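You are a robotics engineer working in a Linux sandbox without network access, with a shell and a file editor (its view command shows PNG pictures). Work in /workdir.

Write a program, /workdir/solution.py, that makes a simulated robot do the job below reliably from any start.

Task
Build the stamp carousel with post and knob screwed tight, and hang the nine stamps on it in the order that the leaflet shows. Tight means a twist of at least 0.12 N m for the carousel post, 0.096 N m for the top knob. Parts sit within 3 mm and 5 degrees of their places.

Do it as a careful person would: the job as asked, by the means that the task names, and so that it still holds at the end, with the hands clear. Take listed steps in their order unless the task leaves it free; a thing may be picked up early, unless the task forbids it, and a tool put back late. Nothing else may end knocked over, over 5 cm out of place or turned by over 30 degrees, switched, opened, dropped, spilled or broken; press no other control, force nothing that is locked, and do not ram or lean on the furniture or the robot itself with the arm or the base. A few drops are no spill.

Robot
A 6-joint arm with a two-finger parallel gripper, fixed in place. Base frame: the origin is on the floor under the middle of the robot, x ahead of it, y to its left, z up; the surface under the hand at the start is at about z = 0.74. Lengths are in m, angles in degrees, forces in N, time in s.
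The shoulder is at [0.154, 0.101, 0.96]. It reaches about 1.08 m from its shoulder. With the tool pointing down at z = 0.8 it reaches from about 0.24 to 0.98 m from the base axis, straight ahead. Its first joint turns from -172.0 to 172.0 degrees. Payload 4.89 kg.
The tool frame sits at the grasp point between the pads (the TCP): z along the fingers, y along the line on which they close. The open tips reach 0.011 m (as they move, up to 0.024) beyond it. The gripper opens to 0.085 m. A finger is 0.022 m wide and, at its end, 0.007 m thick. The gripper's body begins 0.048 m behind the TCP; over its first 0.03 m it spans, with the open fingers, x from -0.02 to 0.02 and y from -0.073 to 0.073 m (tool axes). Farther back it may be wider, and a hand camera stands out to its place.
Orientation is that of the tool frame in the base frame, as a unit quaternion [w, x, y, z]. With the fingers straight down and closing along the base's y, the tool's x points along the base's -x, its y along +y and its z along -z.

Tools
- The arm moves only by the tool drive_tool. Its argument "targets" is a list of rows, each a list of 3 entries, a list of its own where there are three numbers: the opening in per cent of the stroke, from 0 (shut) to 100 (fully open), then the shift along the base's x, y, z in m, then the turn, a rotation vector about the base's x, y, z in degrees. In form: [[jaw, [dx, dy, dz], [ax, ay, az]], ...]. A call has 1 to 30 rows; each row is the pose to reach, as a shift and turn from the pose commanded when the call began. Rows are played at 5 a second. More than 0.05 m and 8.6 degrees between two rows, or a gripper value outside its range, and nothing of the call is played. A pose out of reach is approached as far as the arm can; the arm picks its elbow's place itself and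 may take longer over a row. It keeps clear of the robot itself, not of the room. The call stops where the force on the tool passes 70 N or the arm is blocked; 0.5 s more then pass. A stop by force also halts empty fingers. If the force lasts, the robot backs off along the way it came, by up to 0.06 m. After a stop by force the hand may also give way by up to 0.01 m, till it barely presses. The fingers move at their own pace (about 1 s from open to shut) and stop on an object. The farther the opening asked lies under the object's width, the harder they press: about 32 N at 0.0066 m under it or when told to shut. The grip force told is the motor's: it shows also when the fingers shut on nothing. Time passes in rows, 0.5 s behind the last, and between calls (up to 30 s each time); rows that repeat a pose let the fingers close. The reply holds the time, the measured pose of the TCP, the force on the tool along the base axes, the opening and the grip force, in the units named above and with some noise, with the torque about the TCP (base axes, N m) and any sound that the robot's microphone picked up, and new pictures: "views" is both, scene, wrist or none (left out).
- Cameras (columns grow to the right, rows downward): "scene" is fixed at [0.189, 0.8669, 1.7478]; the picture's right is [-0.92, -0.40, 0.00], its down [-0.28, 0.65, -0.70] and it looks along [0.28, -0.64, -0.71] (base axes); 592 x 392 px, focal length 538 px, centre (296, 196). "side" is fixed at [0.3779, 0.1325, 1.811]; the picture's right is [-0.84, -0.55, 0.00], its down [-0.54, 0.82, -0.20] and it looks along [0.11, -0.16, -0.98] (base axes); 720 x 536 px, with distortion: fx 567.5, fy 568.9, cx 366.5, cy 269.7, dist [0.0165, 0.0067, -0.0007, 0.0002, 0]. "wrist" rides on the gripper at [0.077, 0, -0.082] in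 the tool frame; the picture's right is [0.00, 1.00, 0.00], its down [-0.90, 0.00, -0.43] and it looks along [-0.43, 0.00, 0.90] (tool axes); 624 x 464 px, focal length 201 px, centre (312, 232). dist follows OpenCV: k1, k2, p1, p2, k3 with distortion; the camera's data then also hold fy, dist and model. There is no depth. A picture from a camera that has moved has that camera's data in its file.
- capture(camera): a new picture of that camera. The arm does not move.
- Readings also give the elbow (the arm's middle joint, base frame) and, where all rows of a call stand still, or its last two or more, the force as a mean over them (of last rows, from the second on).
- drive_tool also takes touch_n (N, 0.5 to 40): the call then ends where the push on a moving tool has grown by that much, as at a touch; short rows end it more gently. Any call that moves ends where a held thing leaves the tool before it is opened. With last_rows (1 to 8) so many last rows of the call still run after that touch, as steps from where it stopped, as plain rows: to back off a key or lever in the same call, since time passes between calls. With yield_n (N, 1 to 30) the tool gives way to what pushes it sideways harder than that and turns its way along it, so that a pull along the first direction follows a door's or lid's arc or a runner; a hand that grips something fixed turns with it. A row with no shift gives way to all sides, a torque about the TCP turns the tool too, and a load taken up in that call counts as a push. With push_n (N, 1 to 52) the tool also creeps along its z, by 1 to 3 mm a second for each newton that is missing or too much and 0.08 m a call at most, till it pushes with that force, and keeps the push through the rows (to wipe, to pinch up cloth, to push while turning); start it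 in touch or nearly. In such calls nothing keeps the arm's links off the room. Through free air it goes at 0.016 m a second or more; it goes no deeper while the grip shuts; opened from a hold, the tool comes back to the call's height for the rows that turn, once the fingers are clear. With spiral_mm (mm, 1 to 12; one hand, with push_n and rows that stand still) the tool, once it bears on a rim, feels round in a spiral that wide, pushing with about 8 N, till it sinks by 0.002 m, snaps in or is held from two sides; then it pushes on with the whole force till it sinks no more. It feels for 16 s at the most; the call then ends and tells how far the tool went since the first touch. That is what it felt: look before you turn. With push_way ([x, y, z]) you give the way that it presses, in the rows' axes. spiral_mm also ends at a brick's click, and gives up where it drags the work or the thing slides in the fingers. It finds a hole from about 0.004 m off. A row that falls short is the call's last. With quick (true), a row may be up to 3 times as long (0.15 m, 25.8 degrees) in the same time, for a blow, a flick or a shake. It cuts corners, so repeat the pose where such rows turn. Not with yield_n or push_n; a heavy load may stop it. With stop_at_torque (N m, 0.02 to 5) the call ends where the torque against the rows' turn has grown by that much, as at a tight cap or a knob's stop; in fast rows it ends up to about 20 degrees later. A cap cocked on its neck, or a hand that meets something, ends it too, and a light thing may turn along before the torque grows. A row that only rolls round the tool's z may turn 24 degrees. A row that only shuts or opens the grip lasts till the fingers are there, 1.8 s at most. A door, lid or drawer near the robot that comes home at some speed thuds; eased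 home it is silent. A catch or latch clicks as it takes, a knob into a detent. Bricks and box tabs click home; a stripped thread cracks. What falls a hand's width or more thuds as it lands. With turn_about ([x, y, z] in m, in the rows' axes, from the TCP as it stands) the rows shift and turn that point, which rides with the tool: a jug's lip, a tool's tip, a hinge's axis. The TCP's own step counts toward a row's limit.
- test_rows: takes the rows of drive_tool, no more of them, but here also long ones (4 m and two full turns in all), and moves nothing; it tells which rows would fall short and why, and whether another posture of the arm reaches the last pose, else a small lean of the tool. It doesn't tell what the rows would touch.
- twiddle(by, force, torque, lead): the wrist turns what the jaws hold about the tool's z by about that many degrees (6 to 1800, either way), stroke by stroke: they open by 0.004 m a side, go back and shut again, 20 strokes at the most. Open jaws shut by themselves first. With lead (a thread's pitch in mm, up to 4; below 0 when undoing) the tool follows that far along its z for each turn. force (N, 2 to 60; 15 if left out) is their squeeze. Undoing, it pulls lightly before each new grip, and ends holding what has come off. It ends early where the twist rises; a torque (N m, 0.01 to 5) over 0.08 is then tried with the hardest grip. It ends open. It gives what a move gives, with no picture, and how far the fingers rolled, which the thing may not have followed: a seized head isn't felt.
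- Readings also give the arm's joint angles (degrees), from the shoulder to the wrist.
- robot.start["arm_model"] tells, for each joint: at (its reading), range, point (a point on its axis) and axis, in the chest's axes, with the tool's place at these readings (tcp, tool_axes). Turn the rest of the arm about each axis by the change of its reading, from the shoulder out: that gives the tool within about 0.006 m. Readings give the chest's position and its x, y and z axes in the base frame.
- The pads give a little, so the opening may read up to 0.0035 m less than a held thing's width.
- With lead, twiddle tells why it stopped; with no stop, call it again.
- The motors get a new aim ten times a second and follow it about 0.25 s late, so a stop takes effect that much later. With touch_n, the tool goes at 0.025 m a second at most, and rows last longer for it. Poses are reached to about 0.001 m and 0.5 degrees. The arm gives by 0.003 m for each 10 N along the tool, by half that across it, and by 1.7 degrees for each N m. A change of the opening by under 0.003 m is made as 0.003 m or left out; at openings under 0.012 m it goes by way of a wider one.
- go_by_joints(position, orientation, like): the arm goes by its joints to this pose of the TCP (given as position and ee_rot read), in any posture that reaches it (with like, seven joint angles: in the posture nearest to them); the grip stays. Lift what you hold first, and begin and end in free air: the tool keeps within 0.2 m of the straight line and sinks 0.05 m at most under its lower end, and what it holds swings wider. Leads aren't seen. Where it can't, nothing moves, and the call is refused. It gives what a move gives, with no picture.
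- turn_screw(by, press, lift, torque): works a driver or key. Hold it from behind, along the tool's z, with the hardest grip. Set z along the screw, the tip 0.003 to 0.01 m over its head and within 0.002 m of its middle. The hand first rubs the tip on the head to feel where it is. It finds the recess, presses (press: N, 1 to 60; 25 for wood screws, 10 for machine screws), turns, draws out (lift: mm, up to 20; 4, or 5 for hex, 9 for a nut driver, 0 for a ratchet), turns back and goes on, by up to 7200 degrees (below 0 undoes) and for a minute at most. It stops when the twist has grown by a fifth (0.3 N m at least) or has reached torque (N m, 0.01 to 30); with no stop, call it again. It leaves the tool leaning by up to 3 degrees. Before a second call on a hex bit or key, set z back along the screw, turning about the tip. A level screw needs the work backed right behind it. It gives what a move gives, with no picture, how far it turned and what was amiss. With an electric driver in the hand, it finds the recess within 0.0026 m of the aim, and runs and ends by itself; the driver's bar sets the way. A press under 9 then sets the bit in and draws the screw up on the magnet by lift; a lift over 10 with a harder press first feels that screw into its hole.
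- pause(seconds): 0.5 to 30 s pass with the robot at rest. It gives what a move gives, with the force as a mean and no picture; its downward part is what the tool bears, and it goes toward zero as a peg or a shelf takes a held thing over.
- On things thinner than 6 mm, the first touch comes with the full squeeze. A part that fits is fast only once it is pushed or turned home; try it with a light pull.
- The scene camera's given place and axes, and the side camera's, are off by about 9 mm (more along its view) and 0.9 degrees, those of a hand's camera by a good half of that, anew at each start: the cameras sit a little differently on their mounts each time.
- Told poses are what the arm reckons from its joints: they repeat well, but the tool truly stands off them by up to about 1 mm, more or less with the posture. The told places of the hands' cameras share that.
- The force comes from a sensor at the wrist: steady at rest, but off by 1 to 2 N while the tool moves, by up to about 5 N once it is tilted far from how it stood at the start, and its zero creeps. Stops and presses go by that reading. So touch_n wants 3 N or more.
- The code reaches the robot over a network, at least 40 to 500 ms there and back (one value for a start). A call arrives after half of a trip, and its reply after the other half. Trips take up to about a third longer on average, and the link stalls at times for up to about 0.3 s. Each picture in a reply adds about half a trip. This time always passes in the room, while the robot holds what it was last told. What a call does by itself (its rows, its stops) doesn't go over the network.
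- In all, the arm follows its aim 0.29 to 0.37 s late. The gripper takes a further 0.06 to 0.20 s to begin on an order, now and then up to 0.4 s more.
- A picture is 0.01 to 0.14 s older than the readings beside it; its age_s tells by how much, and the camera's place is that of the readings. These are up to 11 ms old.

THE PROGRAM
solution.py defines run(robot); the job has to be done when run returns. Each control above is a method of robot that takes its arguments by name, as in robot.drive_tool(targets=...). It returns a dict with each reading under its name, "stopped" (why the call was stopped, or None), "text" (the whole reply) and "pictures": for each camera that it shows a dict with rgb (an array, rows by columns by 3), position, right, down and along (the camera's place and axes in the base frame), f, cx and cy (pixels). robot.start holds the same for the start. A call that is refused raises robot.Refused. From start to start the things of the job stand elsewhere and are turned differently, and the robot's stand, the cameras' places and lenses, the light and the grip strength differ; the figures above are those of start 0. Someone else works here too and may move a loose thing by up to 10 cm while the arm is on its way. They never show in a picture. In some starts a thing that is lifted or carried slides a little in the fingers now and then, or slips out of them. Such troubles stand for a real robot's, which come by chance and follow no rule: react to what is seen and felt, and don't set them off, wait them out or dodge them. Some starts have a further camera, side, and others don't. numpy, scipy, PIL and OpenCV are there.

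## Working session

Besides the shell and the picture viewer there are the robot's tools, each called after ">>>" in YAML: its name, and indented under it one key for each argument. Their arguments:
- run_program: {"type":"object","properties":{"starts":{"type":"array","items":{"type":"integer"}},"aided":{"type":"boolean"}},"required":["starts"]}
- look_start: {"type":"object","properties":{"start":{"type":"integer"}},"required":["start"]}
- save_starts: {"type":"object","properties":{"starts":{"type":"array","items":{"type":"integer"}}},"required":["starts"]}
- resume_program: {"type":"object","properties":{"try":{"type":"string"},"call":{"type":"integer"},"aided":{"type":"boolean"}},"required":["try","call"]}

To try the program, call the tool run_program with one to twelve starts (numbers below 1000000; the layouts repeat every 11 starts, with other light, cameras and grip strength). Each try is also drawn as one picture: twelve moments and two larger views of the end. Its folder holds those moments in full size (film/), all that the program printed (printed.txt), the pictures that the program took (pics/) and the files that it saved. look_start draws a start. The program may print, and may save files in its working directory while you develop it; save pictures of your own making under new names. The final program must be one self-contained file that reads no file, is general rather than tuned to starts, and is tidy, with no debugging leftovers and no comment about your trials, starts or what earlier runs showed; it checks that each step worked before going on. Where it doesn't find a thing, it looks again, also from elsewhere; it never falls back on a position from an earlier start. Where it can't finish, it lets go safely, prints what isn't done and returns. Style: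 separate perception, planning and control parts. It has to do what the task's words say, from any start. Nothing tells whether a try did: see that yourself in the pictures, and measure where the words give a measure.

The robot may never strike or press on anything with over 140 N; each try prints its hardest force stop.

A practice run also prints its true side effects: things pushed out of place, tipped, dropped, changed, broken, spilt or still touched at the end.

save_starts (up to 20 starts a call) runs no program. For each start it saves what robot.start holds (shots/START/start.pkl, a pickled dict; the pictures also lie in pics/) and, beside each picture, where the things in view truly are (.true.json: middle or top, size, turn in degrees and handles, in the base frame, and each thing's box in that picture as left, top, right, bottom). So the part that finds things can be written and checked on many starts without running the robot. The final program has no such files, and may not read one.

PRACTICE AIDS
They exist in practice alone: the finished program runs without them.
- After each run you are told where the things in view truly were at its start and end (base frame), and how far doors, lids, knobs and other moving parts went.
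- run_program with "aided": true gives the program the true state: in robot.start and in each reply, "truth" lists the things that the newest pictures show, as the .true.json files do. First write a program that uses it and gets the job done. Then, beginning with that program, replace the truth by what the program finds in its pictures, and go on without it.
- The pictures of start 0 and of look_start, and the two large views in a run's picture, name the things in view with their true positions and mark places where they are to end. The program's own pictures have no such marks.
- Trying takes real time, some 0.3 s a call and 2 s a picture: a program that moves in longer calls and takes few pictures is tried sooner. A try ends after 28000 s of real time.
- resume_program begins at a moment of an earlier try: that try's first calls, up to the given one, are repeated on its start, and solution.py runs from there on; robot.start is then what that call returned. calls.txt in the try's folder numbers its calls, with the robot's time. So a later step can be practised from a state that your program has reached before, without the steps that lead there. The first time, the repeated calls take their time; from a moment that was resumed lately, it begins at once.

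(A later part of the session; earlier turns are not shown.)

```bash
cd /workdir; wc -l src/*.py; cat src/c_find.py
```

```text
   282 src/a_model.py
   247 src/b_view.py
   581 src/c_find.py
   395 src/d_plan.py
   126 src/e_control.py
   606 src/f_job.py
  2237 total


def probes(shape, poses, eye):
    """For each pose, points that lie on the part's colour and points that lie just beside it."""
    origins, axes = poses[:, None, :3, 3], poses[:, None, :3, 2]
    if isinstance(shape, Disc):
        on = np.vstack([ring(share * shape.radius, 3 * MM, count) for share, count in ((0.5, 6), (0.93, 19))])
        return apply(poses, on), apply(poses, ring(shape.radius + 6 * MM, 0, 19))
    ray = unit(origins + axes * shape.height / 2 - eye)
    sideways = unit(np.cross(axes, ray) + 1e-6)
    lengthways = np.cross(ray, sideways)
    low, high = np.minimum(shape.painted, shape.height)
    heights = np.linspace(low, high, 19)[1::2, None]
    spine, radii = origins + heights * axes, shape.radius_at(heights)
    if shape is FOOT:
        turns = ring(1.0, 0.0, 16)
        return origins + (shape.radius - 5 * MM) * turns + 10 * MM * UP, origins + (shape.radius + 7 * MM) * turns
    on = [spine + side * radii * sideways for side in (-0.65, 0, 0.65)]
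    beside = [spine + side * (shape.radius + 4 * MM) * sideways for side in (-1, 1)]
    facing = np.abs((axes * ray).sum(-1, keepdims=True))
    for height, way in ((0, -1), (shape.height, 1)):
        end = origins + height * axes + way * (facing * shape.radius + 4 * MM) * lengthways
        beside += [end + side * shape.radius * sideways for side in (-0.7, -0.25, 0.25, 0.7)]
        if low <= height <= high:
            on.append(origins + height * axes + way * (0.7 * facing * shape.radius_at(height) - 2 * MM) * lengthways)
    return np.concatenate(on, 1), np.concatenate(beside, 1)


def colour_at(looks, colour, points_of):
    """How much of that colour the unhidden points show, and how many points are unhidden."""
    hits = seen = 0.0
    for view, cover in looks:
        points = points_of(view)
        pixels = view.project(points)
        weights = (sample(cover, pixels) < points[..., 2] - 5 * MM) * view.weight(points)
        hits = hits + (weights * sample(view.share(colour), pixels)).mean(-1)
        seen = seen + weights.mean(-1)
    return hits / (seen + 0.02), seen


def streak(looks, shape, poses):
    """Near 1 where the pictures show a streak of the part's width, whatever its colour."""
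    heights = np.linspace(0, shape.height, 33)[1::2, None]
    spine = poses[:, None, :3, 3] + heights * poses[:, None, :3, 2]
    hits = seen = 0.0
    for view, cover in looks:
        aside = (shape.radius_at(heights) + 3.5 * MM) * unit(np.cross(poses[:, None, :3, 2], spine - view.eye))
        pixels = view.project(np.stack([spine - aside, spine, spine + aside]))
        left, middle, right = sample(view.image, pixels)
        contrast = np.minimum(length(middle - left), length(middle - right)) - 0.5 * length(left - right)
        weights = (sample(cover, pixels) < spine[..., 2]).all(0)
        hits = hits + (weights * np.clip(contrast / 20, 0, 1)).mean(-1)
        seen = seen + weights.mean(-1)
    return hits / (seen + 0.15)


def grey_streak(looks, shape, poses):
    """Near 1 where the pictures show steel over the part's width and length, and none on either side."""
    heights = np.linspace(0, shape.height, 45)[1::2, None]
    spine, radii = poses[:, None, :3, 3] + heights * poses[:, None, :3, 2], shape.radius_at(heights)
    hits = seen = 0.0
    for view, cover in looks:
        aside = unit(np.cross(poses[:, None, :3, 2], spine - view.eye))
        offsets = np.array([-radii - 3 * MM, radii + 3 * MM, -0.6 * radii, 0 * radii, 0.6 * radii])
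        pixels = view.project(spine + offsets[:, None] * aside)
        shares = sample(view.share("steel"), pixels)
        weights = (sample(cover, pixels[:2]) < TABLE_HEIGHT + 0.04).all(0) * view.weight(spine)
        hits = hits + (weights * np.maximum(shares[2:].mean(0) - shares[:2].max(0), 0)).mean(-1)
        seen = seen + weights.mean(-1)
    return 1.5 * hits / (seen + 0.15)


def colour_of(part, lean):
    return "mirror" if part.colour == "steel" and lean < 30 else part.colour


def likeness(looks, part, poses):
    """Near 1 where the pictures show the part's colour within its outline and not beside it."""
    if part.shape is POST:
        return (grey_streak if is_lying(poses[0]) else streak)(looks, POST, poses)
    points = {view: probes(part.shape, poses, view.eye) for view, _ in looks}
    on, seen = colour_at(looks, part.colour, lambda view: points[view][0])
    beside, _ = colour_at(looks, part.colour, lambda view: points[view][1])
    return (on - beside) * np.minimum(seen / 0.2, 1)


def looks_at(views, place, others):
    """The views that have a place well within the picture, with what covers it in each."""
    return [(view, view.cover(others)) for view in views
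            if np.all(np.abs(view.project(place) - view.centre) < view.centre - 4)]


def best_spin(looks, disc, pose):
    """The spin about its axis that brings a disc's keyholes on edges."""
    spins = wrap(np.arange(0, disc.slot_pitch, 1.5), disc.slot_pitch)
    poses, scores = pose @ frame(np.zeros(3), spins), np.zeros(len(spins))
    in_holes = length(disc.edges[0][:, :2]) < disc.radius - 2 * MM
    for view, cover in looks:
        for i, spun in enumerate(poses):
            points, outward = (v[in_holes] for v in disc.outline(apply(invert(spun), view.eye[None])[0]))
            pixels, normals = edge_pixels(view, spun, points, outward)
            steps = np.minimum(view.steps(pixels, normals, 1.0)[1].max(1), 40)
            scores[i] += (steps - 10) @ (sample(cover, pixels) < spun[2, 3] + 7 * MM)
    return spins[np.argmax(scores)]


def settle(looks, shape, pose, free):
    """Fits a part to the pictures' edges, freely or at its height and lean. Returns its pose and the edges' support."""
    pivot = pose[:3, 3] + pose[:3, 2] * shape.height / 2
    axes = frame(pivot, bearing(pose[:3, 2]))

    def posed(x):
        return axes @ rigid(x[:3], x[3:]) @ invert(axes) @ pose

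    lift, roll, tip = (8 * MM, 8, 8) if free else (1.5 * MM, 0, 2) if is_lying(pose) else (0, 0, 0)
    fitted, support = fit_edges(lambda x: [(*look, shape, posed(x)) for look in looks],
                                np.zeros(6), [10 * MM, 10 * MM, lift, roll, tip, 15], (4, 3, 2, 1.5))
    return posed(fitted), support


def climb(looks, part, pose, free):
    """Fits a lying part by its colour alone, freely or at its height. Returns its pose and likeness."""
    steps = np.array(list(itertools.product((0, -1, 1), repeat=5))) * [1, 1, free, 1, free]
    to_middle = frame(part.shape.height / 2 * UP)
    for size in (4, 4, 2, 2, 2, 1, 1, 1, 0.5):
        middles = (pose @ to_middle)[:3, 3] + size * MM * steps[:, :3]
        yaws, leans = ([bearing(pose[:3, 2]), lean_of(pose)] + 0.75 * size * steps[:, 3:]).T
        poses = frame(middles, yaws, leans) @ invert(to_middle)
        scores = likeness(looks, part, poses)
        pose = poses[np.argmax(scores)]
    return pose, scores.max()


def slid_to_edges(looks, shape, pose):
    """The pose, shifted along the part's axis until its ends and steps lie on edges."""
    poses = pose @ frame(np.outer(np.arange(-14, 15), MM * UP))
    ways = [unit(np.subtract(*view.project(apply(pose, shape.ends)))) for view, _ in looks]
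    return poses[np.argmax(sum(edge_match(*look, shape, poses, way) for look, way in zip(looks, ways)))]


def rate(looks, part, pose, free=False):
    """Fits a part from that pose on. Returns the fitted pose and a rating up to 2."""
    near = sorted(looks, key=lambda look: length(look[0].eye - pose[:3, 3]))[:5]
    if part.shape is POST and is_lying(pose):
        pose, score = climb(looks, part, pose, free)
        return slid_to_edges(near, POST, pose), 2 * score - 0.1 * free
    if free:
        pose, _ = settle(near, part.shape, pose, free)
    if isinstance(part.shape, Disc):
        pose = pose @ frame(np.zeros(3), best_spin(near, part.shape, pose))
    pose, support = settle(near, part.shape, pose, free)
    rating = likeness(looks, part, pose[None])[0] + support
    return pose, rating - 0.001 * lean_of(pose) - 0.1 * free


def best_rated(fits):
    return max(fits, key=lambda fit: fit[1], default=(None, 0.0))


def key_height(shape):
    """The height on a shape's axis where its colour shows best."""
    return shape.grips[-1, 0] if shape in (STAMP, POST) else shape.height / 2


def in_batches(score, items, size):
    """Scores many items a batch at a time, to spare memory."""
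    return np.concatenate([score(batch) for batch in np.array_split(items, 1 + len(items) // size)])


def likely_keys(looks, shape, colour, others, keys, count):
    """Of the points, those that by their colour are likeliest to be the shape's key point."""
    core = ring(0.7 * shape.radius if shape.radius > 30 * MM else 3 * MM, 0, 5)
    halo = ring(shape.radius + 9 * MM, 0, 7)

    def colour_round(batch, offsets):
        points = batch[:, None] + offsets
        return colour_at(looks, colour, lambda view: points)

    def promise_of(batch):
        inner, seen = colour_round(batch, core)
        return (inner - 0.7 * colour_round(batch, halo)[0]) * np.minimum(seen / 0.2, 1)

    keys = keys[in_batches(lambda batch: colour_round(batch, core[:2])[0], keys, 10000) > 0.15]
    promise = in_batches(promise_of, keys, 4000)
    for other in others:
        promise[other.distance(keys) < 3 * MM] = 0
    order = np.argsort(-promise)[:count]
    return keys[order[promise[order] > 0.1]]


def poses_through(keys, shape, lean, height):
    """The poses at that lean, in all directions, that have that height of their axis at one of the keys."""
    step = 360 if lean % 180 == 0 else 30 if lean <= 30 else 4 if shape is POST else 10
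    return (frame(keys[:, None], np.arange(0, 360, step), lean) @ frame(-height * UP)).reshape(-1, 4, 4)


def likeliest(looks, part, poses):
    """Of the poses, those that match the part's colour best and differ from each other, best first."""
    apart = 15 * MM if part.shape is POST else 6 * MM
    if len(poses):
        scores = in_batches(functools.partial(likeness, looks, part), poses, 500)
        for index in front_runners(apply(poses, part.shape.ends), scores, apart, 40):
            yield poses[index]


def search(looks, part, others, places):
    """Looks for a part at rest on any of the places. Returns its pose and a rating up to 2."""
    shape, starts = part.shape, []
    for lean in shape.rests:
        lift = shape.rest_height(lean) + key_height(shape) * np.cos(np.radians(lean))
        keys = likely_keys(looks, shape, colour_of(part, lean), others, places + lift * UP, 300 if lean % 180 else 3000)
        ambiguous = (shape, lean) == (POST, 0) or (shape is KNOB and lean % 180)
        poses = poses_through(keys, shape, lean, key_height(shape))
        starts += itertools.islice(likeliest(looks, part, poses), 14 if ambiguous else 3)
    return best_rated(rate(looks, part, start) for start in starts)


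def perched_poses(looks, part, others, places):
    """For each lean, the likeliest poses of a part that lies on other things anywhere over the places."""
    shape, keys = part.shape, places[:, None] + np.outer(np.arange(8, 81, 5) * MM, UP)
    keys = likely_keys(looks, shape, part.colour, others, keys.reshape(-1, 3), 200)
    heights = [key_height(shape)] + [shape.painted[0] + 3 * MM] * (shape is STAMP)
    for lean in shape.perches:
        poses = np.concatenate([poses_through(keys, shape, lean, height) for height in heights])
        yield likeliest(looks, part, poses[poses[:, 2, 3] - shape.rest_height(lean) > places[:, 2].min() - 4 * MM])


def front_runners(ends, scores, apart, count):
    """The indices of the few best poses whose ends lie apart from each other's."""
    scores = np.where(scores > scores.max() - 0.25, scores, -np.inf)
    for _ in range(count):
        best = np.argmax(scores)
        if scores[best] > 0.1:
            yield best
        scores[length(ends - ends[best]).max(1) < apart] = -np.inf


def fit_grip(view, part, expected):
    """How the part lies in the tool frame, by the picture. Returns that and the edges' support."""
    shape, look = part.shape, (view, view.cover())
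    pads = np.array([0, 0, 14 * MM])
    lever = length(apply(expected, shape.skin) - pads).max()

    def gripped(x):
        return frame(pads + x[..., :3], 0, x[..., 3]) @ frame(-pads) @ expected @ frame(np.zeros(3), x[..., 4])

    def merit(slides):
        poses = view.tool @ gripped(slides)
        colour = 0.0 if shape is POST else likeness([look], part, poses)
        return edge_match(*look, shape, poses) + 0.5 * colour - length(slides * [15, 0, 15, 0.01, 0.005])

    def refined(start, reaches):
        return fit_edges(lambda x: [(*look, shape, view.tool @ gripped(x))],
                         start, [2 * MM, 0.5 * MM, 2 * MM, 2, 3], reaches)

    aside = refined(np.zeros(5), (4, 3, 2))[0][1]
    shifts = np.array(list(itertools.product(np.arange(-8, 9), [aside / MM], np.arange(-6, 11), [0], [0]))) * MM
    slides = shifts + np.outer(np.arange(-24, 24, min(np.degrees(1.3 * MM / lever), 2.0)), [0, 0, 0, 1, 0])[:, None]
    ends = apply(gripped(slides), shape.ends).reshape(-1, 2, 3)
    leaders = list(front_runners(ends, np.ravel([merit(group) for group in slides]), 2 * MM, 5))
    starts = [np.zeros(5), *slides.reshape(-1, 5)[leaders]]
    if isinstance(shape, Disc):
        starts += [np.append(start[:4], best_spin([look], shape, view.tool @ gripped(start))) for start in starts]
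    fits = [refined(start, (2, 1.5, 1.5)) for start in starts]
    fitted, support = max(fits, key=lambda fit: merit(fit[0][None])[0])
    return gripped(fitted), support


def calibrate(sight, views, parts, height, free):
    """Fits the camera's seat on its mount, the board's height and the parts' places together.

    free: how far the seat may change, as three shifts and three turns about the tool's axes.
    Returns the board's height.
    """
    mount, to_camera = sight.mount, views[0].told[:3, :3].T @ views[0].tool[:3, :3]
    looks = [looks_at(views, part.middle, [p for p in parts if p is not part]) for part in parts]
    poses = [part.pose for part in parts]

    def arrange(x):
        sight.mount = mount @ rigid(to_camera @ x[:3], to_camera @ x[3:6])
        for part, pose, (dx, dy, spin) in zip(parts, poses, x[7:].reshape(-1, 3)):
            part.pose = frame([dx, dy, x[6]]) @ pose @ frame(np.zeros(3), spin)
        return [(*look, part.shape, part.pose) for part, seen in zip(parts, looks) for look in seen]

    spread = [*free, free[2]] + [8 * MM, 8 * MM, 2] * len(parts)
    fitted, support = fit_edges(arrange, np.zeros(len(spread)), spread, (12, 9, 6, 4, 2.5, 1.5, 1.5))
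    arrange(fitted)
    return height + fitted[6], support


def corners_of(edges):
    """Where each of the board's edges meets the next."""
    normals = np.array([edge.pose[:2, 0] for edge in edges])
    offsets = np.array([edge.pose[:2, 0] @ edge.pose[:2, 3] for edge in edges])
< truncated lines 302-316 >
...board's colour and the corners of what the view shows of it, or None."""
    points = grid((0.1, -1.0), (1.3, 1.0), 4 * MM) + (TABLE_HEIGHT + BOARD_THICKNESS) * UP
    pixels = view.project(points)
    colours = sample(view.image, pixels)
    red, green, blue = np.moveaxis(colours, -1, 0)
    mask = (green > 1.22 * red) & (green > 1.04 * blue) & (green > 30) & (sample(view.cover(), pixels) == 0)
    mask = largest_patch(ndimage.binary_opening(mask, iterations=2))
    if mask.sum() < 600:
        return None
    corners = cv2.boxPoints(cv2.minAreaRect(points[mask][:, :2].astype(np.float32)))
    return np.median(colours[mask], 0), corners.astype(float)


class Bench:
    """The board, the bare table round it, and how high the things beyond may stand."""

    CELL = 5 * MM

    def __init__(self, corners, height):
        self.height = height
        self.centre = np.append(corners.mean(0), height)
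        sides = sorted(np.diff(corners[:3], axis=0), key=length)
        self.half = length(np.array(sides)) / 2
        self.board = frame(self.centre * [1, 1, 0], wrap(bearing(sides[0]), 180))
        self.cells = grid(self.centre - (0.45, 0.85, 0), self.centre + (0.6, 0.85, 0), self.CELL)
        self.bare = self.inset(self.cells) > -0.10
        self.relief = self.surface(self.cells)
        self.front = bearing(self.board[:3, 0]) + 180

    def edges(self):
        turns = [(90 * k, self.half[k % 2], self.half[1 - k % 2]) for k in range(4)]
        return [Part("board", Edge(along), "board", self.board @ frame(out * heading(turn) + self.height * UP, turn))
                for turn, out, along in turns]

    def inset(self, points):
        """How far within the board's edge the points lie."""
        return (self.half - np.abs(apply(invert(self.board), points)[..., :2])).min(-1)

    def way_inland(self, point):
        """The least shift that brings a point over the middle strip of the board."""
        local, strip = apply(invert(self.board), point[None])[0, :2], self.half - 0.11
        return self.board[:3, :2] @ (np.clip(local, -strip, strip) - local)

    def surface(self, points):
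        return self.height - BOARD_THICKNESS * (self.inset(points) < 0)

    def _look_up(self, values, points):
        return sample(values, ((points - self.cells[0, 0]) / self.CELL)[..., 1::-1])

    def clearance(self, points):
        """Height of the points over the table and what stands beyond its bare part."""
        return points[..., 2] - self._look_up(self.relief, points)

    def places(self, step, near=None, within=np.inf):
        """Points of the board and the bare table where a part could rest."""
        points = grid(self.cells[0, 0], self.cells[-1, -1], step).reshape(-1, 3)
        points = points[self._look_up(self.bare, points)]
        if near is not None:
            points = points[length((points - near)[:, :2]) < within]
        return points + np.outer(self.surface(points), UP)

    def survey(self, views):
        """Marks the bare table. The leaflet leans back on it, other things count as walls, its edge as a slope."""
        points = self.cells + self.surface(self.cells)[..., None] * UP
        ground, paper = np.zeros((2,) + points.shape[:2], bool)
        for view in views:
            pixels = view.project(points)
            shown = (sample(view.cover(), pixels) == 0) & (length(points - view.eye) < 0.6)
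            lit = sample(view.image[..., 1], pixels) > 0.8 * view.sight.palette.board_colour[1]
            ground |= shown & lit & (sample(view.share("wood"), pixels) > 0.7)
            paper |= shown & (sample(view.share("white"), pixels) > 0.7)
        ground = ndimage.binary_opening(ground | (self.inset(points) > -0.01), iterations=2)
        self.bare = ndimage.binary_fill_holes(ndimage.binary_closing(largest_patch(ground), np.ones((15, 15))))
        ahead, across = np.moveaxis(apply(invert(self.board), self.cells)[..., :2], -1, 0)
        beside_board = np.abs(across) < self.half[1]
        off_table = np.max([way * axis - np.percentile(way * axis[self.bare], 99.5)
                            for axis in (ahead, across) for way in (-1, 1)], 0)
        things = ndimage.binary_opening(~self.bare & (off_table < -0.01), iterations=2)
        heights = np.where(things, 0.11 + 0.5 * self.CELL * ndimage.distance_transform_edt(~self.bare), 0)
        rise = np.clip(np.maximum(ndimage.maximum_filter(heights, 9), off_table - 0.04), 0, 0.2)
        rise *= ahead > -self.half[0]
        depth = leaflet_depth(paper & ~self.bare & beside_board & (ahead > self.half[0]), ahead, across)
        rise = np.where(np.isnan(depth), rise, np.clip(1.8 * (depth + 0.01), 0, 0.28))
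        self.relief = self.surface(self.cells) + rise


def leaflet_depth(paper, ahead, across):
    """How far each cell lies behind the leaflet's lower edge; NaN away from the leaflet."""
    paper = largest_patch(ndimage.binary_closing(paper, iterations=2))
    columns = np.flatnonzero(paper.sum(0) > 6)
    if len(columns) < 20:
        return np.full(paper.shape, np.nan)
    front = paper[:, columns].argmax(0), columns
    starts = ahead[front] - np.linspace(-0.4, 0.4, 81)[:, None] * across[front]
    inliers = np.abs(starts - np.percentile(starts, 25, axis=1, keepdims=True)) < 6 * MM
    on_edge = inliers[np.argmax(inliers.sum(1))]
    sideways = across[front][on_edge]
    depth = ahead - np.polyval(np.polyfit(sideways, ahead[front][on_edge], 1), across)
    within_width = (across > sideways.min() - 0.04) & (across < sideways.max() + 0.04)
    return np.where(within_width & (depth > -0.03), depth, np.nan)


class Scene:
    """Where all parts are believed to be. A pose of None marks a part that has to be found."""

    FOUND, SURE = 1.05, 1.55

    def __init__(self, bench, parts):
        self.bench, self.parts = bench, parts
        self.upset = False

    def others(self, part):
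        return [other for other in self.parts if other.pose is not None and other is not part]

    def lost(self):
        return [part for part in self.parts if part.pose is None]

    def carousel(self):
        return [part for part in self.parts if not part.loose and part.shape is not PEG]

    def is_borne(self, shape, pose, others):
        """Whether the table or other parts hold a shape up at that pose, on both sides of its middle."""
        skin = apply(pose, shape.skin) - 3 * MM * UP
        gaps = [skin[:, 2] - self.bench.surface(skin)] + [other.distance(skin) for other in others]
        touches = (skin[np.min(gaps, 0) < 4 * MM] - skin.mean(0)) @ heading(bearing(pose[:3, 2]))
        return touches.min(initial=1) < 10 * MM and touches.max(initial=-1) > -10 * MM

    def lifted(self, shape, pose):
        """The pose, raised as far as it reaches into the table."""
        skin = apply(pose, shape.skin)
        depth = np.max(self.bench.surface(skin) - skin[:, 2]) - 0.5 * MM
        return frame(depth * UP) @ pose if is_lying(pose) and depth > 0 else pose

    def _stray_poses(self, looks, part, others, near, within):
        """Where a part may have come to lie after a mishap: on other parts, on the discs or down the post."""
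        foot, *mounted = self.carousel()
        places = [self.bench.places(5 * MM, near, within)]
        for disc in (other for other in mounted if isinstance(other.shape, Disc)):
            plate = self.bench.places(5 * MM, disc.middle, disc.shape.radius + 0.01)
            places.append(plate * [1, 1, 0] + (disc.pose[2, 3] + Disc.PLATE) * UP)
        poses = []
        for leaning in perched_poses(looks, part, others, np.vstack(places)):
            poses += sorted(leaning, key=lambda pose: not self.is_borne(part.shape, pose, others))[:2]
        if part.shape is not STAMP:
            heights = np.arange(FOOT.height - 8 * MM, FOOT.height + POST.height * bool(mounted), 2 * MM)
            poses += itertools.islice(likeliest(looks, part, foot.pose @ frame(np.outer(heights, UP))), 3)
        return poses

    def _search(self, part, views, others, near, within):
        """The best pose and its rating. After a mishap, parts may also lie on one another."""
        def fit_freely(start):
            pose, rating = rate(looks, part, start, free=True)
            return pose, rating - 0.35 * (not self.is_borne(part.shape, pose, others))

        looks = [(view, view.cover(others)) for view in views]
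        best = search(looks, part, others, self.bench.places(4 * MM if near is None else 3 * MM, near, within))
        if self.upset and len(views) > 1 and part.loose:
            if best[0] is not None:
                best = best_rated([best, fit_freely(best[0])])
            if best[1] < self.SURE:
                best = best_rated([best, *map(fit_freely, self._stray_poses(looks, part, others, near, within))])
        return best

    def find(self, part, views, near=None, within=np.inf):
        """The part's pose by these views, away from its believed place, or None."""
        pose, rating = self._search(part, views, self.others(None), near, within)
        return self.lifted(part.shape, pose) if rating > (self.FOUND if len(views) > 1 else self.SURE) else None

    def follow(self, part, views, within=0.17):
        """Finds a part anew round its believed place. Returns whether it is still there."""
        believed, others = part.pose, self.others(part)
        kept, kept_rating = rate([(view, view.cover(others)) for view in views], part, believed)
        found = self._search(part, views, others, part.middle, within)
        part.pose, rating = best_rated([(kept, kept_rating + 0.05), found])
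        if rating < self.FOUND:
            part.pose = None
            return False
        part.pose = self.lifted(part.shape, part.pose)
        ends = apply(part.pose, part.shape.ends), apply(believed, part.shape.ends)
        ways = (1, -1) if part.shape is SPACER else (1,)
        return min(length(ends[0][::way] - ends[1]).max() for way in ways) < 5 * MM

    def shows(self, views, part):
        """Whether the part is at its believed place; None if the views do not tell."""
        near = [view for view in views if length(view.eye - part.middle) < 0.42]
        looks = looks_at(near, part.middle, self.others(part))
        if not looks:
            return None
        _, seen = colour_at(looks, part.colour, lambda view: probes(part.shape, part.pose[None], view.eye)[0])
        if seen[0] < 0.5:
            return None
        if likeness(looks, part, part.pose[None])[0] > (0.1 if part.shape is POST else 0.3):
            return True
        pose, support = settle(looks, part.shape, part.pose, False)
        return bool(support > 0.65 and length(pose[:3, 3] - part.pose[:3, 3]) < 3 * MM)

    def review(self, views, near=None, skip=None):
        """Follows up loose parts that have been moved, or that have turned up near a place."""
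        loose = [part for part in self.parts if part.loose and part is not skip]
        there = {part: part.pose is not None and self.shows(views, part) for part in loose}
        for part in loose:
            if there[part] is False:
                part.pose = None
        for part in loose:
            if part.pose is None:
                part.pose = self.find(part, views)
            elif there[part] is None and near is not None and length(part.middle - near) < 0.22:
                pose = self.find(part, views, near, 0.09)
                part.pose = part.pose if pose is None else pose

    def measure(self, views, part, starts=((0, 0, 0),)):
        """How far a mounted part is seen from its believed place, and a rating up to 2.

        The fit begins from each of `starts`, and the first is preferred.
        """
        looks = looks_at(views, part.middle, self.others(part))
        play, fits = 1.5 * MM if part.shape is STAMP else 0.3 * MM, []
        for start in starts if looks else ():
            shift, support = fit_edges(lambda x: [(*look, part.shape, frame(x) @ part.pose) for look in looks],
                                       start, [play, play, 2 * MM], (3, 2, 1.5, 1.5))
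            colour = likeness(looks, part, (frame(shift) @ part.pose)[None])[0]
            fits.append((shift, support + colour - 0.1 * bool(fits)))
        return best_rated(fits) if fits else (np.zeros(3), 0.0)

    def follow_carousel(self, views, least=0.0):
        """Follows the foot, and all that is on it, where it has slid by over `least`. Returns whether it has."""
        carousel = self.carousel()
        foot, strangers = carousel[0], [part for part in self.others(None) if part not in carousel]
        wide = [part for part in carousel if part.shape.radius > 30 * MM]

        def fit(start):
            moved = {part: replace(part, pose=frame(start) @ part.pose) for part in carousel}
            looks = [(view, view.cover(strangers + [moved[other] for other in carousel if other is not part]), part)
                     for view in views for part in wide]
            return fit_edges(lambda x: [(view, cover, part.shape, frame(x) @ part.pose) for view, cover, part in looks],
                             start, [3 * MM, 3 * MM, 0], (6, 4, 3, 2, 1.5))

        shift, support = fit(np.zeros(3))
        if support < 0.5:
            anchor = wide[1] if len(wide) > 1 else foot
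            places = self.bench.places(4 * MM, foot.middle, 0.15) * [1, 1, 0] + anchor.pose[2, 3] * UP
            pose, _ = search([(view, view.cover(strangers)) for view in views], anchor, strangers, places)
            if pose is not None:
                shift, support = fit((pose - anchor.pose)[:3, 3] * [1, 1, 0])
        slid = support >= 0.5 and length(shift) > least
        for part in carousel if slid else ():
            part.pose = frame(shift) @ part.pose
        return slid

    def follow_turn(self, views, disc, stamps):
        """Follows a mounted disc's turning, by its keyholes and the stamps that hang in them."""
        centre, group = disc.pose[:3, 3].copy(), [disc, *stamps]
        looks = [looks_at(views, part.middle, self.others(part)) for part in group]
        if not looks[0]:
            return
        spins = np.arange(-90, 90.1, 1.0)
        scores = sum((likeness(seen, stamp, about(centre, spins) @ stamp.pose)
                      for stamp, seen in zip(stamps, looks[1:]) if seen), -0.001 * np.abs(spins))
        starts = [0.0]
        if scores.max() > 0.5:
            starts.insert(0, spins[np.argmax(scores)])
        else:
            starts.append(best_spin(looks[0], disc.shape, disc.pose))

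        def arrange(x):
            motion = frame(x[1:]) @ about(centre, x[0])
            return [(*look, part.shape, motion @ part.pose) for part, seen in zip(group, looks) for look in seen]

        fits = [fit_edges(arrange, [start, 0, 0, 0], [3, 0.3 * MM, 0.3 * MM, MM], (4, 3, 2, 1.5)) for start in starts]
        (spin, *_), support = best_rated(fits)
        if support > 0.3:
            for part in group:
                part.pose = about(centre, spin) @ part.pose
```

```bash
cd /workdir; sed -n 150,260p runs/028_start71/log.txt | cut -c1-190; sed -n 296,320p src/c_find.py
```

```text
1156.5 c331 p62 == teal stamp
1162.9 c333 p63  follow teal stamp 1 True 1.73 [0.6961, -0.2126, 0.7805] lean 0.0 ERR [-0.9, 0.4, 0.5] tilt 0 yaw -77.0
1170.0 c335 p63  took teal stamp [0.696, -0.213, 0.819, -105.0, 0.0]  off [0.8, -0.3, 0.0] 0.0249 [0.5, 0.7, 0.0]
1178.3 c338 p64  grip teal stamp 0.86 d [-0.5, -0.3, 0.5] th -0.1 w 0.0249 [0.7349, -0.0411, 0.9197] lean 0.2 ERR [-1.1, -0.1, -0.3] tilt 0 yaw -148.0
1196.7 c346 p65  turn large disc 5 1.7 true 2
1196.7 c346 p65  turn small disc 2 3.8 true 4
1196.7 c346 p65  measure teal stamp 1 1.93 [-0.3, -0.4, -1.3] [0.6919, -0.0445, 0.909] lean 0.0 ERR [-1.1, 0.5, 0.0] tilt 1 yaw -147.0
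1196.7 c346 p65 == purple stamp
1202.1 c348 p66  follow purple stamp 1 True 1.92 [0.7834, -0.31, 0.7805] lean 0.0 ERR [-0.6, 0.0, 0.5] tilt 0 yaw -105.0
1214.3 c353 p66  took purple stamp [0.783, -0.31, 0.819, -180.0, 0.0]  off [0.2, 0.2, 0.5] 0.0249 [0.4, 0.6, 0.1]
1224.0 c356 p67  grip purple stamp 0.93 d [0.5, -0.5, 0.9] th -0.1 w 0.0249 [0.6516, -0.1375, 0.9198] lean 0.4 ERR [-0.4, 0.5, -1.2] tilt 1 yaw -12.0
1242.6 c364 p68  turn large disc 5 2.5 true 2
1242.6 c364 p68  turn small disc 3 3.8 true 4
1242.6 c364 p68  measure purple stamp 1 1.92 [-0.0, -0.2, -0.7] [0.6491, -0.0934, 0.909] lean 0.0 ERR [-0.9, 0.6, 0.0] tilt 1 yaw -10.0
1242.6 c364 p68 == pink stamp
1249.0 c366 p69  follow pink stamp 1 True 1.72 [0.5512, 0.0662, 0.7805] lean 0.0 ERR [-0.8, 0.2, 0.5] tilt 0 yaw 51.0
1261.5 c371 p69  took pink stamp [0.551, 0.066, 0.819, -90.0, 0.0]  off [0.3, -0.3, -0.1] 0.0249 [-0.4, 1.3, 0.1]
1270.9 c374 p70  grip pink stamp 0.83 d [-0.5, -0.3, -0.0] th -0.3 w 0.0249 [0.5554, -0.053, 0.9207] lean 0.2 ERR [-0.6, 0.0, 0.7] tilt 1 yaw -35.0
1289.6 c382 p71  turn large disc 5 2.0 true 2
1289.6 c382 p71  turn small disc 4 4.0 true 4
1289.6 c382 p71  measure pink stamp 1 1.87 [-0.0, -0.3, -0.5] [0.6002, -0.0507, 0.909] lean 0.0 ERR [0.2, 0.3, 0.0] tilt 2 yaw -34.0
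1313.2 c390 p75  carousel 4 True [0.6461, -0.0477, 0.761] lean 0.0 ERR [-0.9, 0.3, 0.0] tilt 0 yaw -91.0
1313.2 c390 p75  turn large disc 5 1.9 true 2
1313.2 c390 p75  turn small disc 4 3.9 true 4
1313.2 c390 p75  measure blue stamp 4 1.95 [0.0, -0.1, -1.3] [0.6222, 0.0181, 0.819] lean 0.0 ERR [-0.8, 0.1, 0.0] tilt 0 yaw -104.0
1313.2 c390 p75  measure green stamp 4 1.85 [0.4, -0.1, -0.5] [0.7013, -0.0047, 0.819] lean 0.0 ERR [-0.7, 0.3, 0.0] tilt 1 yaw 94.0
1313.2 c390 p75  measure yellow stamp 4 1.96 [0.4, -0.1, -0.6] [0.7041, -0.0869, 0.819] lean 0.0 ERR [-0.9, 0.1, 0.0] tilt 0 yaw -43.0
1313.2 c390 p75  measure orange stamp 4 1.64 [0.2, 0.1, -1.2] [0.6267, -0.115, 0.819] lean 0.0 ERR [-1.3, 0.0, 0.0] tilt 0 yaw 25.0
1313.2 c390 p75  measure red stamp 4 1.94 [0.5, -0.2, -1.6] [0.5761, -0.0501, 0.819] lean 0.0 ERR [0.1, 0.9, 0.0] tilt 5 yaw -142.0
1313.2 c390 p75  measure white stamp 4 1.24 [-0.2, 0.0, -0.6] [0.6429, -0.0018, 0.909] lean 0.0 ERR [-1.1, 0.2, 0.0] tilt 0 yaw -151.0
1313.2 c390 p75  measure teal stamp 4 1.84 [0.0, 0.0, -1.0] [0.692, -0.0445, 0.909] lean 0.0 ERR [-1.0, 0.5, 0.0] tilt 1 yaw -146.0
1313.2 c390 p75  measure purple stamp 4 1.93 [-0.2, -0.1, -0.8] [0.6493, -0.0936, 0.909] lean 0.0 ERR [-0.7, 0.4, 0.0] tilt 1 yaw -9.0
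1313.2 c390 p75  measure pink stamp 4 1.87 [-0.6, -0.1, -0.7] [0.6002, -0.0509, 0.909] lean 0.0 ERR [0.2, 0.1, 0.0] tilt 2 yaw -34.0
1313.2 c390 p75 == large disc
1337.5 c397 p75  took red stamp [0.569, -0.05, 0.858, 0.0, 30.0]  off [0.0, 0.1, 0.1] 0.0249 [-1.4, -0.1, 1.2]
1344.7 c401 p76  turn large disc 5 3.8 true 4
1344.7 c401 p76  turn small disc 4 5.3 true 6
1344.7 c401 p76  measure red stamp 1 1.58 [0.4, 0.2, -1.0] [0.5762, -0.0524, 0.819] lean 0.0 ERR [0.2, 0.6, 0.0] tilt 5 yaw -142.0
1373.2 c410 p80  carousel 4 True [0.6461, -0.0474, 0.761] lean 0.0 ERR [-0.9, 0.6, 0.0] tilt 0 yaw -91.0
1373.2 c410 p80  turn large disc 5 3.8 true 4
1373.2 c410 p80  turn small disc 4 5.7 true 6
1373.2 c410 p80  measure blue stamp 4 1.86 [0.2, -0.3, -1.2] [0.6201, 0.0176, 0.819] lean 0.0 ERR [-0.9, 0.6, 0.0] tilt 0 yaw -102.0
1373.2 c410 p80  measure green stamp 4 1.91 [0.2, -0.2, -0.5] [0.6999, -0.0026, 0.819] lean 0.0 ERR [-1.1, 0.4, 0.0] tilt 1 yaw 96.0
1373.2 c410 p80  measure yellow stamp 4 1.90 [0.3, 0.0, -0.6] [0.7053, -0.0847, 0.819] lean 0.0 ERR [-0.7, 0.3, 0.0] tilt 0 yaw -42.0
1373.2 c410 p80  measure orange stamp 4 1.60 [0.2, 0.1, -1.1] [0.6289, -0.1153, 0.819] lean 0.0 ERR [-1.1, 0.7, 0.0] tilt 0 yaw 26.0
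1373.2 c410 p80  measure red stamp 4 1.93 [0.5, -0.0, -1.5] [0.5762, -0.052, 0.819] lean 0.0 ERR [0.2, 1.0, 0.0] tilt 5 yaw -142.0
1373.2 c410 p80  measure white stamp 4 1.31 [-0.2, 0.0, -0.5] [0.6415, -0.0016, 0.909] lean 0.0 ERR [-0.5, 0.4, 0.0] tilt 0 yaw -149.0
1373.2 c410 p80  measure teal stamp 4 1.88 [0.0, 0.2, -0.9] [0.6919, -0.0428, 0.909] lean 0.0 ERR [-1.1, 0.2, 0.0] tilt 1 yaw -144.0
1373.2 c410 p80  measure purple stamp 4 1.92 [-0.2, -0.1, -0.8] [0.6507, -0.0932, 0.909] lean 0.0 ERR [-0.3, -0.2, 0.0] tilt 1 yaw -7.0
1373.2 c410 p80  measure pink stamp 4 1.86 [-0.5, -0.1, -0.7] [0.6003, -0.052, 0.909] lean 0.0 ERR [0.3, -0.0, 0.0] tilt 2 yaw -33.0
1373.2 c410 p80 == small disc
1395.5 c417 p80  took teal stamp [0.692, -0.043, 0.95, 0.0, 0.0]  off [-0.1, 0.0, 0.4] 0.0249 [0.7, 0.6, -0.5]
1402.7 c421 p81  turn large disc 5 4.6 true 4
1402.7 c421 p81  turn small disc 4 4.4 true 4
1402.7 c421 p81  measure teal stamp 1 1.63 [-0.0, 0.3, -1.2] [0.6919, -0.0439, 0.909] lean 0.0 ERR [-1.1, 0.1, 0.0] tilt 1 yaw -145.0
1430.0 c430 p85  carousel 4 True [0.6462, -0.0474, 0.761] lean 0.0 ERR [-0.8, 0.6, 0.0] tilt 0 yaw -91.0
1430.0 c430 p85  turn large disc 5 3.8 true 4
1430.0 c430 p85  turn small disc 4 4.3 true 4
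1430.0 c430 p85  measure blue stamp 4 1.93 [0.0, -0.2, -1.2] [0.6203, 0.0176, 0.819] lean 0.0 ERR [-0.7, 0.6, 0.0] tilt 0 yaw -102.0
1430.0 c430 p85  measure green stamp 4 1.91 [0.1, -0.1, -0.5] [0.7, -0.0027, 0.819] lean 0.0 ERR [-1.0, 0.3, 0.0] tilt 1 yaw 96.0
1430.0 c430 p85  measure yellow stamp 4 1.94 [0.1, -0.1, -0.8] [0.7054, -0.0848, 0.819] lean 0.0 ERR [-0.6, 0.2, 0.0] tilt 0 yaw -42.0
1430.0 c430 p85  measure orange stamp 4 1.62 [0.0, 0.1, -1.3] [0.629, -0.1153, 0.819] lean 0.0 ERR [-1.0, 0.7, 0.0] tilt 0 yaw 26.0
1430.0 c430 p85  measure red stamp 4 1.93 [0.4, 0.0, -1.6] [0.5764, -0.052, 0.819] lean 0.0 ERR [0.4, 1.0, 0.0] tilt 5 yaw -142.0
1430.0 c430 p85  measure white stamp 4 1.21 [-0.0, 0.1, -0.6] [0.6428, -0.0016, 0.909] lean 0.0 ERR [-1.2, 0.4, 0.0] tilt 0 yaw -150.0
1430.0 c430 p85  measure teal stamp 4 1.92 [0.3, 0.2, -1.0] [0.6921, -0.044, 0.909] lean 0.0 ERR [-0.9, -0.0, 0.0] tilt 1 yaw -145.0
1430.0 c430 p85  measure purple stamp 4 1.92 [-0.0, 0.0, -0.8] [0.6496, -0.0933, 0.909] lean 0.0 ERR [-0.4, -0.3, 0.0] tilt 1 yaw -9.0
1430.0 c430 p85  measure pink stamp 4 1.86 [-0.3, 0.1, -0.7] [0.6003, -0.0509, 0.909] lean 0.0 ERR [0.3, 0.1, 0.0] tilt 2 yaw -34.0
1439.1 c432 p85 END


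def grid(low, high, step):
    xs, ys = (np.arange(low[i], high[i], step) for i in range(2))
    return np.stack(np.meshgrid(xs, ys, [0.0], indexing="ij"), -1)[:, :, 0]


def largest_patch(mask):
    patches, count = ndimage.label(mask)
    return patches == 1 + np.argmax(np.bincount(patches.ravel(), minlength=2)[1:]) if count else mask


def find_board(view):
    """The green board's colour and the corners of what the view shows of it, or None."""
    points = grid((0.1, -1.0), (1.3, 1.0), 4 * MM) + (TABLE_HEIGHT + BOARD_THICKNESS) * UP
    pixels = view.project(points)
    colours = sample(view.image, pixels)
    red, green, blue = np.moveaxis(colours, -1, 0)
    mask = (green > 1.22 * red) & (green > 1.04 * blue) & (green > 30) & (sample(view.cover(), pixels) == 0)
    mask = largest_patch(ndimage.binary_opening(mask, iterations=2))
    if mask.sum() < 600:
        return None
    corners = cv2.boxPoints(cv2.minAreaRect(points[mask][:, :2].astype(np.float32)))
    return np.median(colours[mask], 0), corners.astype(float)
```

```bash
cd /workdir; sed -n 1,330p src/f_job.py
```

```text
# ======================================================================================
# The job
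# ======================================================================================

# From the leaflet: the stamps of each disc in the order of hanging, each with the number of its
# keyhole, counted anticlockwise from the one that faces the reader.
LOWER_STAMPS = {"blue": 4, "green": 3, "yellow": 2, "orange": 1, "red": 0}
UPPER_STAMPS = {"white": 3, "teal": 2, "purple": 1, "pink": 0}

# Heights over the board in the finished carousel.
STUD_TOP = 30 * MM
POST_SEAT = 22 * MM
POST_TOP = POST_SEAT + POST.height
LARGE_DISC_SEAT = POST_SEAT + 60 * MM
SPACER_SEAT = LARGE_DISC_SEAT + LARGE_DISC.height
SMALL_DISC_SEAT = SPACER_SEAT + SPACER.height
KNOB_SEAT = SMALL_DISC_SEAT + SMALL_DISC.height + 0.5 * MM
STAMP_HANG = 46.5 * MM

CLEAR_RADIUS = 0.115
LOOK_HEIGHT = 0.25
TRIES = 6
KEEP = "keep"  # Stands for the lean to set a part down at, where it is to stay in the hand.


@dataclass(frozen=True)
class Thread:
    """Where a screwed part comes on and where it ends, its thread, and the twists asked for and accepted."""
    entry: float
    seat: float
    travel: float
    lead_mm: float
    torque: float
    least_torque: float


POST_THREAD = Thread(STUD_TOP, POST_SEAT, travel=5 * MM, lead_mm=1.25, torque=0.15, least_torque=0.05)
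KNOB_THREAD = Thread(POST_TOP, KNOB_SEAT, travel=6.5 * MM, lead_mm=1.0, torque=0.2, least_torque=0.125)


def is_small(shift):
    """Whether a part that is seen this far from its place counts as in it."""
    return shift is not None and length(shift[:2]) < 2.5 * MM and abs(shift[2]) < 3.5 * MM


class Job:
    """The steps of the leaflet, each checked and tried again where it fails."""

    def __init__(self, robot):
        self.sight = Sight(np.eye(4))
        self.arm = Arm(robot, self.sight)
        self.reach = Reach(robot.start)
        self.foot = Part("foot", FOOT, "black", loose=False)
        self.post = Part("post", POST, "steel")
        self.large_disc = Part("large disc", LARGE_DISC, "white")
        self.small_disc = Part("small disc", SMALL_DISC, "white")
        self.spacer = Part("spacer", SPACER, "black")
        self.knob = Part("knob", KNOB, "black")
        self.stamps = {colour: Part(f"{colour} stamp", STAMP, colour) for colour in [*LOWER_STAMPS, *UPPER_STAMPS]}
        self.parts = [self.foot, self.large_disc, self.small_disc, *self.stamps.values(),
                      self.spacer, self.knob, self.post]
        self.keyholes = {self.large_disc: LOWER_STAMPS, self.small_disc: UPPER_STAMPS}
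        self.scene = self.planner = None
        self.steps = [
            (self.post, self.mount_post),
            (self.large_disc, self.mount_large_disc),
            *[(self.stamps[colour], self.hang) for colour in LOWER_STAMPS],
            (self.spacer, self.mount_spacer),
            (self.small_disc, self.mount_small_disc),
            (self.knob, self.mount_knob),
            *[(self.stamps[colour], self.hang) for colour in UPPER_STAMPS],
        ]
        self.done, self.tries = set(), dict.fromkeys(self.parts, 0)
        self.sightings = {}

    @property
    def axis(self):
        """Where the carousel's axis meets the board."""
        return self.foot.pose[:3, 3]

    # ---- Getting to know the place ----

    def find_the_board(self):
        """Goes over the board until it sees all of it. Returns the view and the board."""
        high = TABLE_HEIGHT + 0.32
        view = View(self.arm.reply, self.sight)
        elsewhere = [(0.55, 0.0), (0.5, 0.35), (0.5, -0.35), (0.75, 0.0)]
        for _ in range(8):
            board = find_board(view)
            if board is None and not elsewhere:
                break
            spot = elsewhere.pop(0) if board is None else board[1].mean(0) - (0.03, 0)
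            hand = self.arm.hand
            if board is not None and length(hand[:3] - (*spot, high)) < 0.04:
                return view, board
            self.arm.move([shifted(hand, max(high - hand[2], 0) * UP), np.array([*spot, high, 0, 0])], 0.045)
            view = self.arm.look()
        raise Trouble("the work board was not found")

    def look_from(self, stations):
        """Views from hand poses given about the carousel's foot, as far as they can be reached."""
        views = []
        for station in stations:
            hand = self.reach.within(shifted(np.array(station, float), self.axis))
            if self.planner.gap([hand, hand], self.arm.opening) > LEAST_GAP:
                self.travel(hand, lowest=min(station[2], LOOK_HEIGHT))
                views.append(self.arm.look())
        return views

    def look_across(self, place):
        """A view of a place from above, with the camera on another side than now."""
        for yaw in sorted(self.arm.hand[3] + np.array([-90, 90]), key=abs):
            views = self.look_from([(*(place - self.axis)[:2], LOOK_HEIGHT + 0.01, yaw, 0)])
            if views:
                return views
        return []

    def survey(self):
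        """Calibrates the camera on board and foot, then finds all parts."""
        overview, (colour, corners) = self.find_the_board()
        self.sight.palette = Palette(colour)
        bench = Bench(corners, TABLE_HEIGHT + BOARD_THICKNESS)
        places = bench.places(6 * MM, bench.centre, 0.35)
        self.foot.pose, rating = search([(overview, overview.cover())], self.foot, [], places)
        if rating < Scene.FOUND:
            raise Trouble("the carousel's foot was not found")
        self.planner = Planner(self.reach, bench, self.parts)
        around = self.look_from([(0, -0.26, 0.27, 0, 0), (0.04, -0.03, 0.26, 0, 28),
                                 (0, 0.26, 0.27, 0, 0), (-0.03, 0, 0.26, 0, -25)])
        turning = self.look_from([(0, 0, 0.23, yaw, 0) for yaw in (120, 30, -60, -150)])
        views, edges = [overview, *around, *turning], bench.edges()
        height, support = calibrate(self.sight, views, [self.foot, *edges], bench.height, [6 * MM] * 3 + [0.7] * 3)
        if support < 0.4:
            raise Trouble("the camera could not be calibrated")
        # Turning about the tool's own axis is free of the arm's errors, so it has the last word.
        calibrate(self.sight, turning, [self.foot, *edges], height, [2 * MM, 2 * MM, 1e-6, 0.3, 0.3, 1e-3])
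        bench = Bench(corners_of(edges), height)
        bench.survey(views)
        self.scene, self.planner = Scene(bench, self.parts), Planner(self.reach, bench, self.parts)
        self.scene.review(views)
        if self.scene.lost():
            self.look_round(views)
        if self.post.pose is not None and lean_of(self.post.pose) < 30:
            self.parts.append(Part("peg", PEG, "wood", self.post.pose.copy(), loose=False))

    def look_round(self, views=()):
        """Looks over the whole table, and again from other sides while a part is missing. Returns all views."""
        under_disc = [(*-0.17 * heading(yaw)[:2], 0.17, yaw, 30) for yaw in (-100, 0, 100) if not self.large_disc.loose]
        for stations in ([(0, -0.25, 0.28, 0, 0), (0, 0.25, 0.28, 0, 0)], under_disc,
                         [(0.02, 0.12, 0.27, 90, 0), (0.02, -0.12, 0.27, -90, 0)],
                         [(0.05, -0.3, 0.25, -150, 0), (-0.14, 0, 0.25, 0, 15), (0.05, 0.3, 0.25, 130, 0)]):
            views = [*views, *self.look_from(stations)]
            self.scene.review(views)
            if not self.scene.lost():
                break
        return views

    def look_over(self):
        """Looks at the carousel from four sides: where it stands, how it is turned and what hangs on it."""
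        yaws = np.array([135, 45, -45, -135]) * (1 if self.arm.hand[3] > 0 else -1)
        views = self.look_from([(*-0.07 * heading(yaw)[:2], LOOK_HEIGHT + 0.01, yaw, 0) for yaw in yaws])
        self.scene.follow_carousel(views)
        self.follow_discs(views)
        for stamp in self.stamps.values():
            if not stamp.loose:
                shift = self.misplacement(views, stamp)
                if not is_small(shift):
                    self.reopen(stamp, shift)
        for disc in self.keyholes:
            most = 1.6 * MM if self.tries[disc] < TRIES - 2 else 3 * MM
            if len(self.hung_on(disc)) == disc.shape.slots and self.is_turned(disc, most):
                self.done.discard(disc)
        return views

    def follow_discs(self, views):
        for disc in self.keyholes:
            if not disc.loose:
                self.scene.follow_turn(views, disc, self.hung_on(disc))

    def turn_of(self, disc):
        return wrap(bearing(disc.pose[:3, 0]) - self.scene.bench.front)

    def is_turned(self, disc, most):
        """Whether a disc's keyholes stand farther than that from their places."""
        return abs(np.radians(self.turn_of(disc))) * disc.shape.slot_radius > most

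    def hung_on(self, disc):
        return [self.stamps[colour] for colour in self.keyholes[disc] if not self.stamps[colour].loose]

    def misplacement(self, views, part):
        """How far a mounted part is seen from its place, up the post or along its slot; None if it is not seen."""
        way = unit((part.middle - self.axis) * [1, 1, 0]) + 0.3 * UP if part.shape is STAMP else UP
        shift, rating = self.scene.measure(views, part, np.outer([0, 4, 8, 12], way) * MM)
        return shift if rating > 0.8 else None

    def reopen(self, part, shift):
        """Notes that a part has to be mounted again, and where it is if that is known."""
        part.pose, part.loose = None if shift is None else frame(shift) @ part.pose, True
        self.done.discard(part)

    # ---- Taking and setting down ----

    def travel(self, goal, opening=None, lowest=0.0):
        load = self.arm.load
        widest = load.width if load else max(opening or 0, self.arm.opening)
        waypoints = self.planner.route(self.arm.hand, goal, widest, load, lowest)
        if opening is not None:
            self.arm.opening = opening
        self.arm.move(waypoints, 0.03 if load else 0.045)

    def approach(self, part, choose):
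        """Brings the hand before a part and looks, until the part is where the grasp expects it.

        choose() gives the grasp for the part's pose as it is then known, and what is to follow.
        """
        views, sure = self.sightings.pop(part, []), False
        for _ in range(8):
            if part.pose is None:
                self.look_round()
            if part.pose is None:
                raise Trouble("it was not found")
            grasp, sequel = choose()
            hover = drawn_back(grasp.hand, self.axis[2])
            if sure and np.all(np.abs(hover - self.arm.hand) < [0.015, 0.015, 0.015, 16, 6]):
                self.arm.opening = grasp.opening
                self.arm.trim(hover)
                return grasp, sequel
            self.travel(hover, grasp.opening)
            view, believed, missing = self.arm.look(), part.pose, self.scene.lost()
            self.scene.review([view], part.middle, skip=part)
            views = [view] if self.scene.shows([view], part) is False else views + [view]
            sure = self.scene.follow(part, views)
            if not sure:
                part.pose = believed if part.pose is None else part.pose
                views = [view, *self.look_across(part.middle)]
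                self.scene.follow(part, views)
            if any(other not in missing for other in self.scene.lost()):
                self.look_round()
                sure = False
        raise Trouble("it could not be made out for sure")

    def take(self, grasp):
        arm, load = self.arm, grasp.load
        hover = arm.hand
        if arm.feel(grasp.hand, 5.0, 5 * MM):
            if length(arm.hand[:3] - grasp.hand[:3]) > 6 * MM:
                arm.move([hover], 0.02)
                raise Trouble("the fingers met something on the way")
            arm.move([shifted(arm.hand, 2.5 * MM * UP)])
        grip, width = invert(arm.tool) @ load.part.pose, arm.set_opening(0)
        if not (width > 6 * MM if load.rough else -4.5 * MM < width - load.width < 3 * MM):
            arm.set_opening(grasp.opening)
            arm.move([hover], 0.02)
            raise Trouble("the fingers did not close on it")
        if load.rough:
            arm.load = replace(load, grip=grip, width=width)
        else:
            arm.load = replace(load, grip=centred(grip, grasp.height))
        self.reopen(load.part, None)

    def check_grip(self):
        """Looks how the load lies in the fingers now. Returns the view."""
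        load, view = self.arm.load, self.arm.look()
        grip, support = fit_grip(view, load.part, load.grip)
        if support < (0.62 if load.part.shape is KNOB else 0.4):
            load.rough = True
            raise Trouble("it does not lie in the fingers as it should")
        load.grip = grip
        return view

    def let_go(self):
        """Opens the fingers, draws back and looks at what it left."""
        arm = self.arm
        arm.set_opening((arm.load.width if arm.load else arm.reply["width"] - 8 * MM) + RELEASE)
        arm.move([drawn_back(arm.hand, self.axis[2])], 0.02)
        return arm.look()

    def set_down(self, lean):
        """Sets the load down in the open at that lean, or with None as it is held."""
        arm, load = self.arm, self.arm.load
        plan = self.planner.set_down(load, arm.hand, lean)
        if plan is None:
            raise Trouble("there is no room to set it down")
        spot, placed = plan
        self.travel(shifted(placed, CARRY_HEIGHT * UP))
        if lean is not None:
            self.check_grip()
            placed = resting(load, spot, placed[3], pitch_for(load.grip, lean))
            arm.move([shifted(placed, CARRY_HEIGHT * UP)], 0.02)
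        if arm.feel(shifted(placed, 0.015 * UP), 4.0, 5 * MM):
            arm.move([shifted(placed, CARRY_HEIGHT * UP)], 0.02)
            self.scene.review([arm.look()], spot, skip=load.part)
            raise Trouble("something lies where it was to be set down")
        arm.feel(shifted(placed, -10 * MM * UP), 3.5, 2.5 * MM)
        load.part.pose = hand_frame(placed) @ load.grip
        self.scene.follow(load.part, [self.let_go()])

    def restage(self, part):
        """Moves a part into the open, and stands it up or brings it nearer to that."""
        grasp, lean = self.approach(part, lambda: self.planner.restaging(part, self.arm.hand))
        self.take(grasp)
        self.set_down(lean)

    def fetch(self, part, pitch=0, then_yaw=0):
        """Takes a part as mounting needs it, standing it up or moving it first where it must."""
        def choose():
            if lean_of(part.pose) < 30:
                for grasp in self.planner.grasps(part, [pitch], [self.arm.hand[3]] * 2 + [then_yaw])[:1]:
                    return grasp, KEEP
            return self.planner.restaging(part, self.arm.hand)

        for _ in range(6):
            grasp, lean = self.approach(part, choose)
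            self.take(grasp)
            if lean == KEEP:
                return
            self.set_down(lean)
        raise Trouble("it could not be stood up")

    def clear_away(self, in_the_way):
        """Moves the loose parts that are in the way into the open."""
        for _ in range(len(self.parts)):
            blockers = [part for part in self.parts if part.loose and part.pose is not None and in_the_way(part)]
            if not blockers:
                return
            self.restage(min(blockers, key=lambda part: length(part.middle - self.arm.hand[:3])))

    # ---- Mounting ----
```

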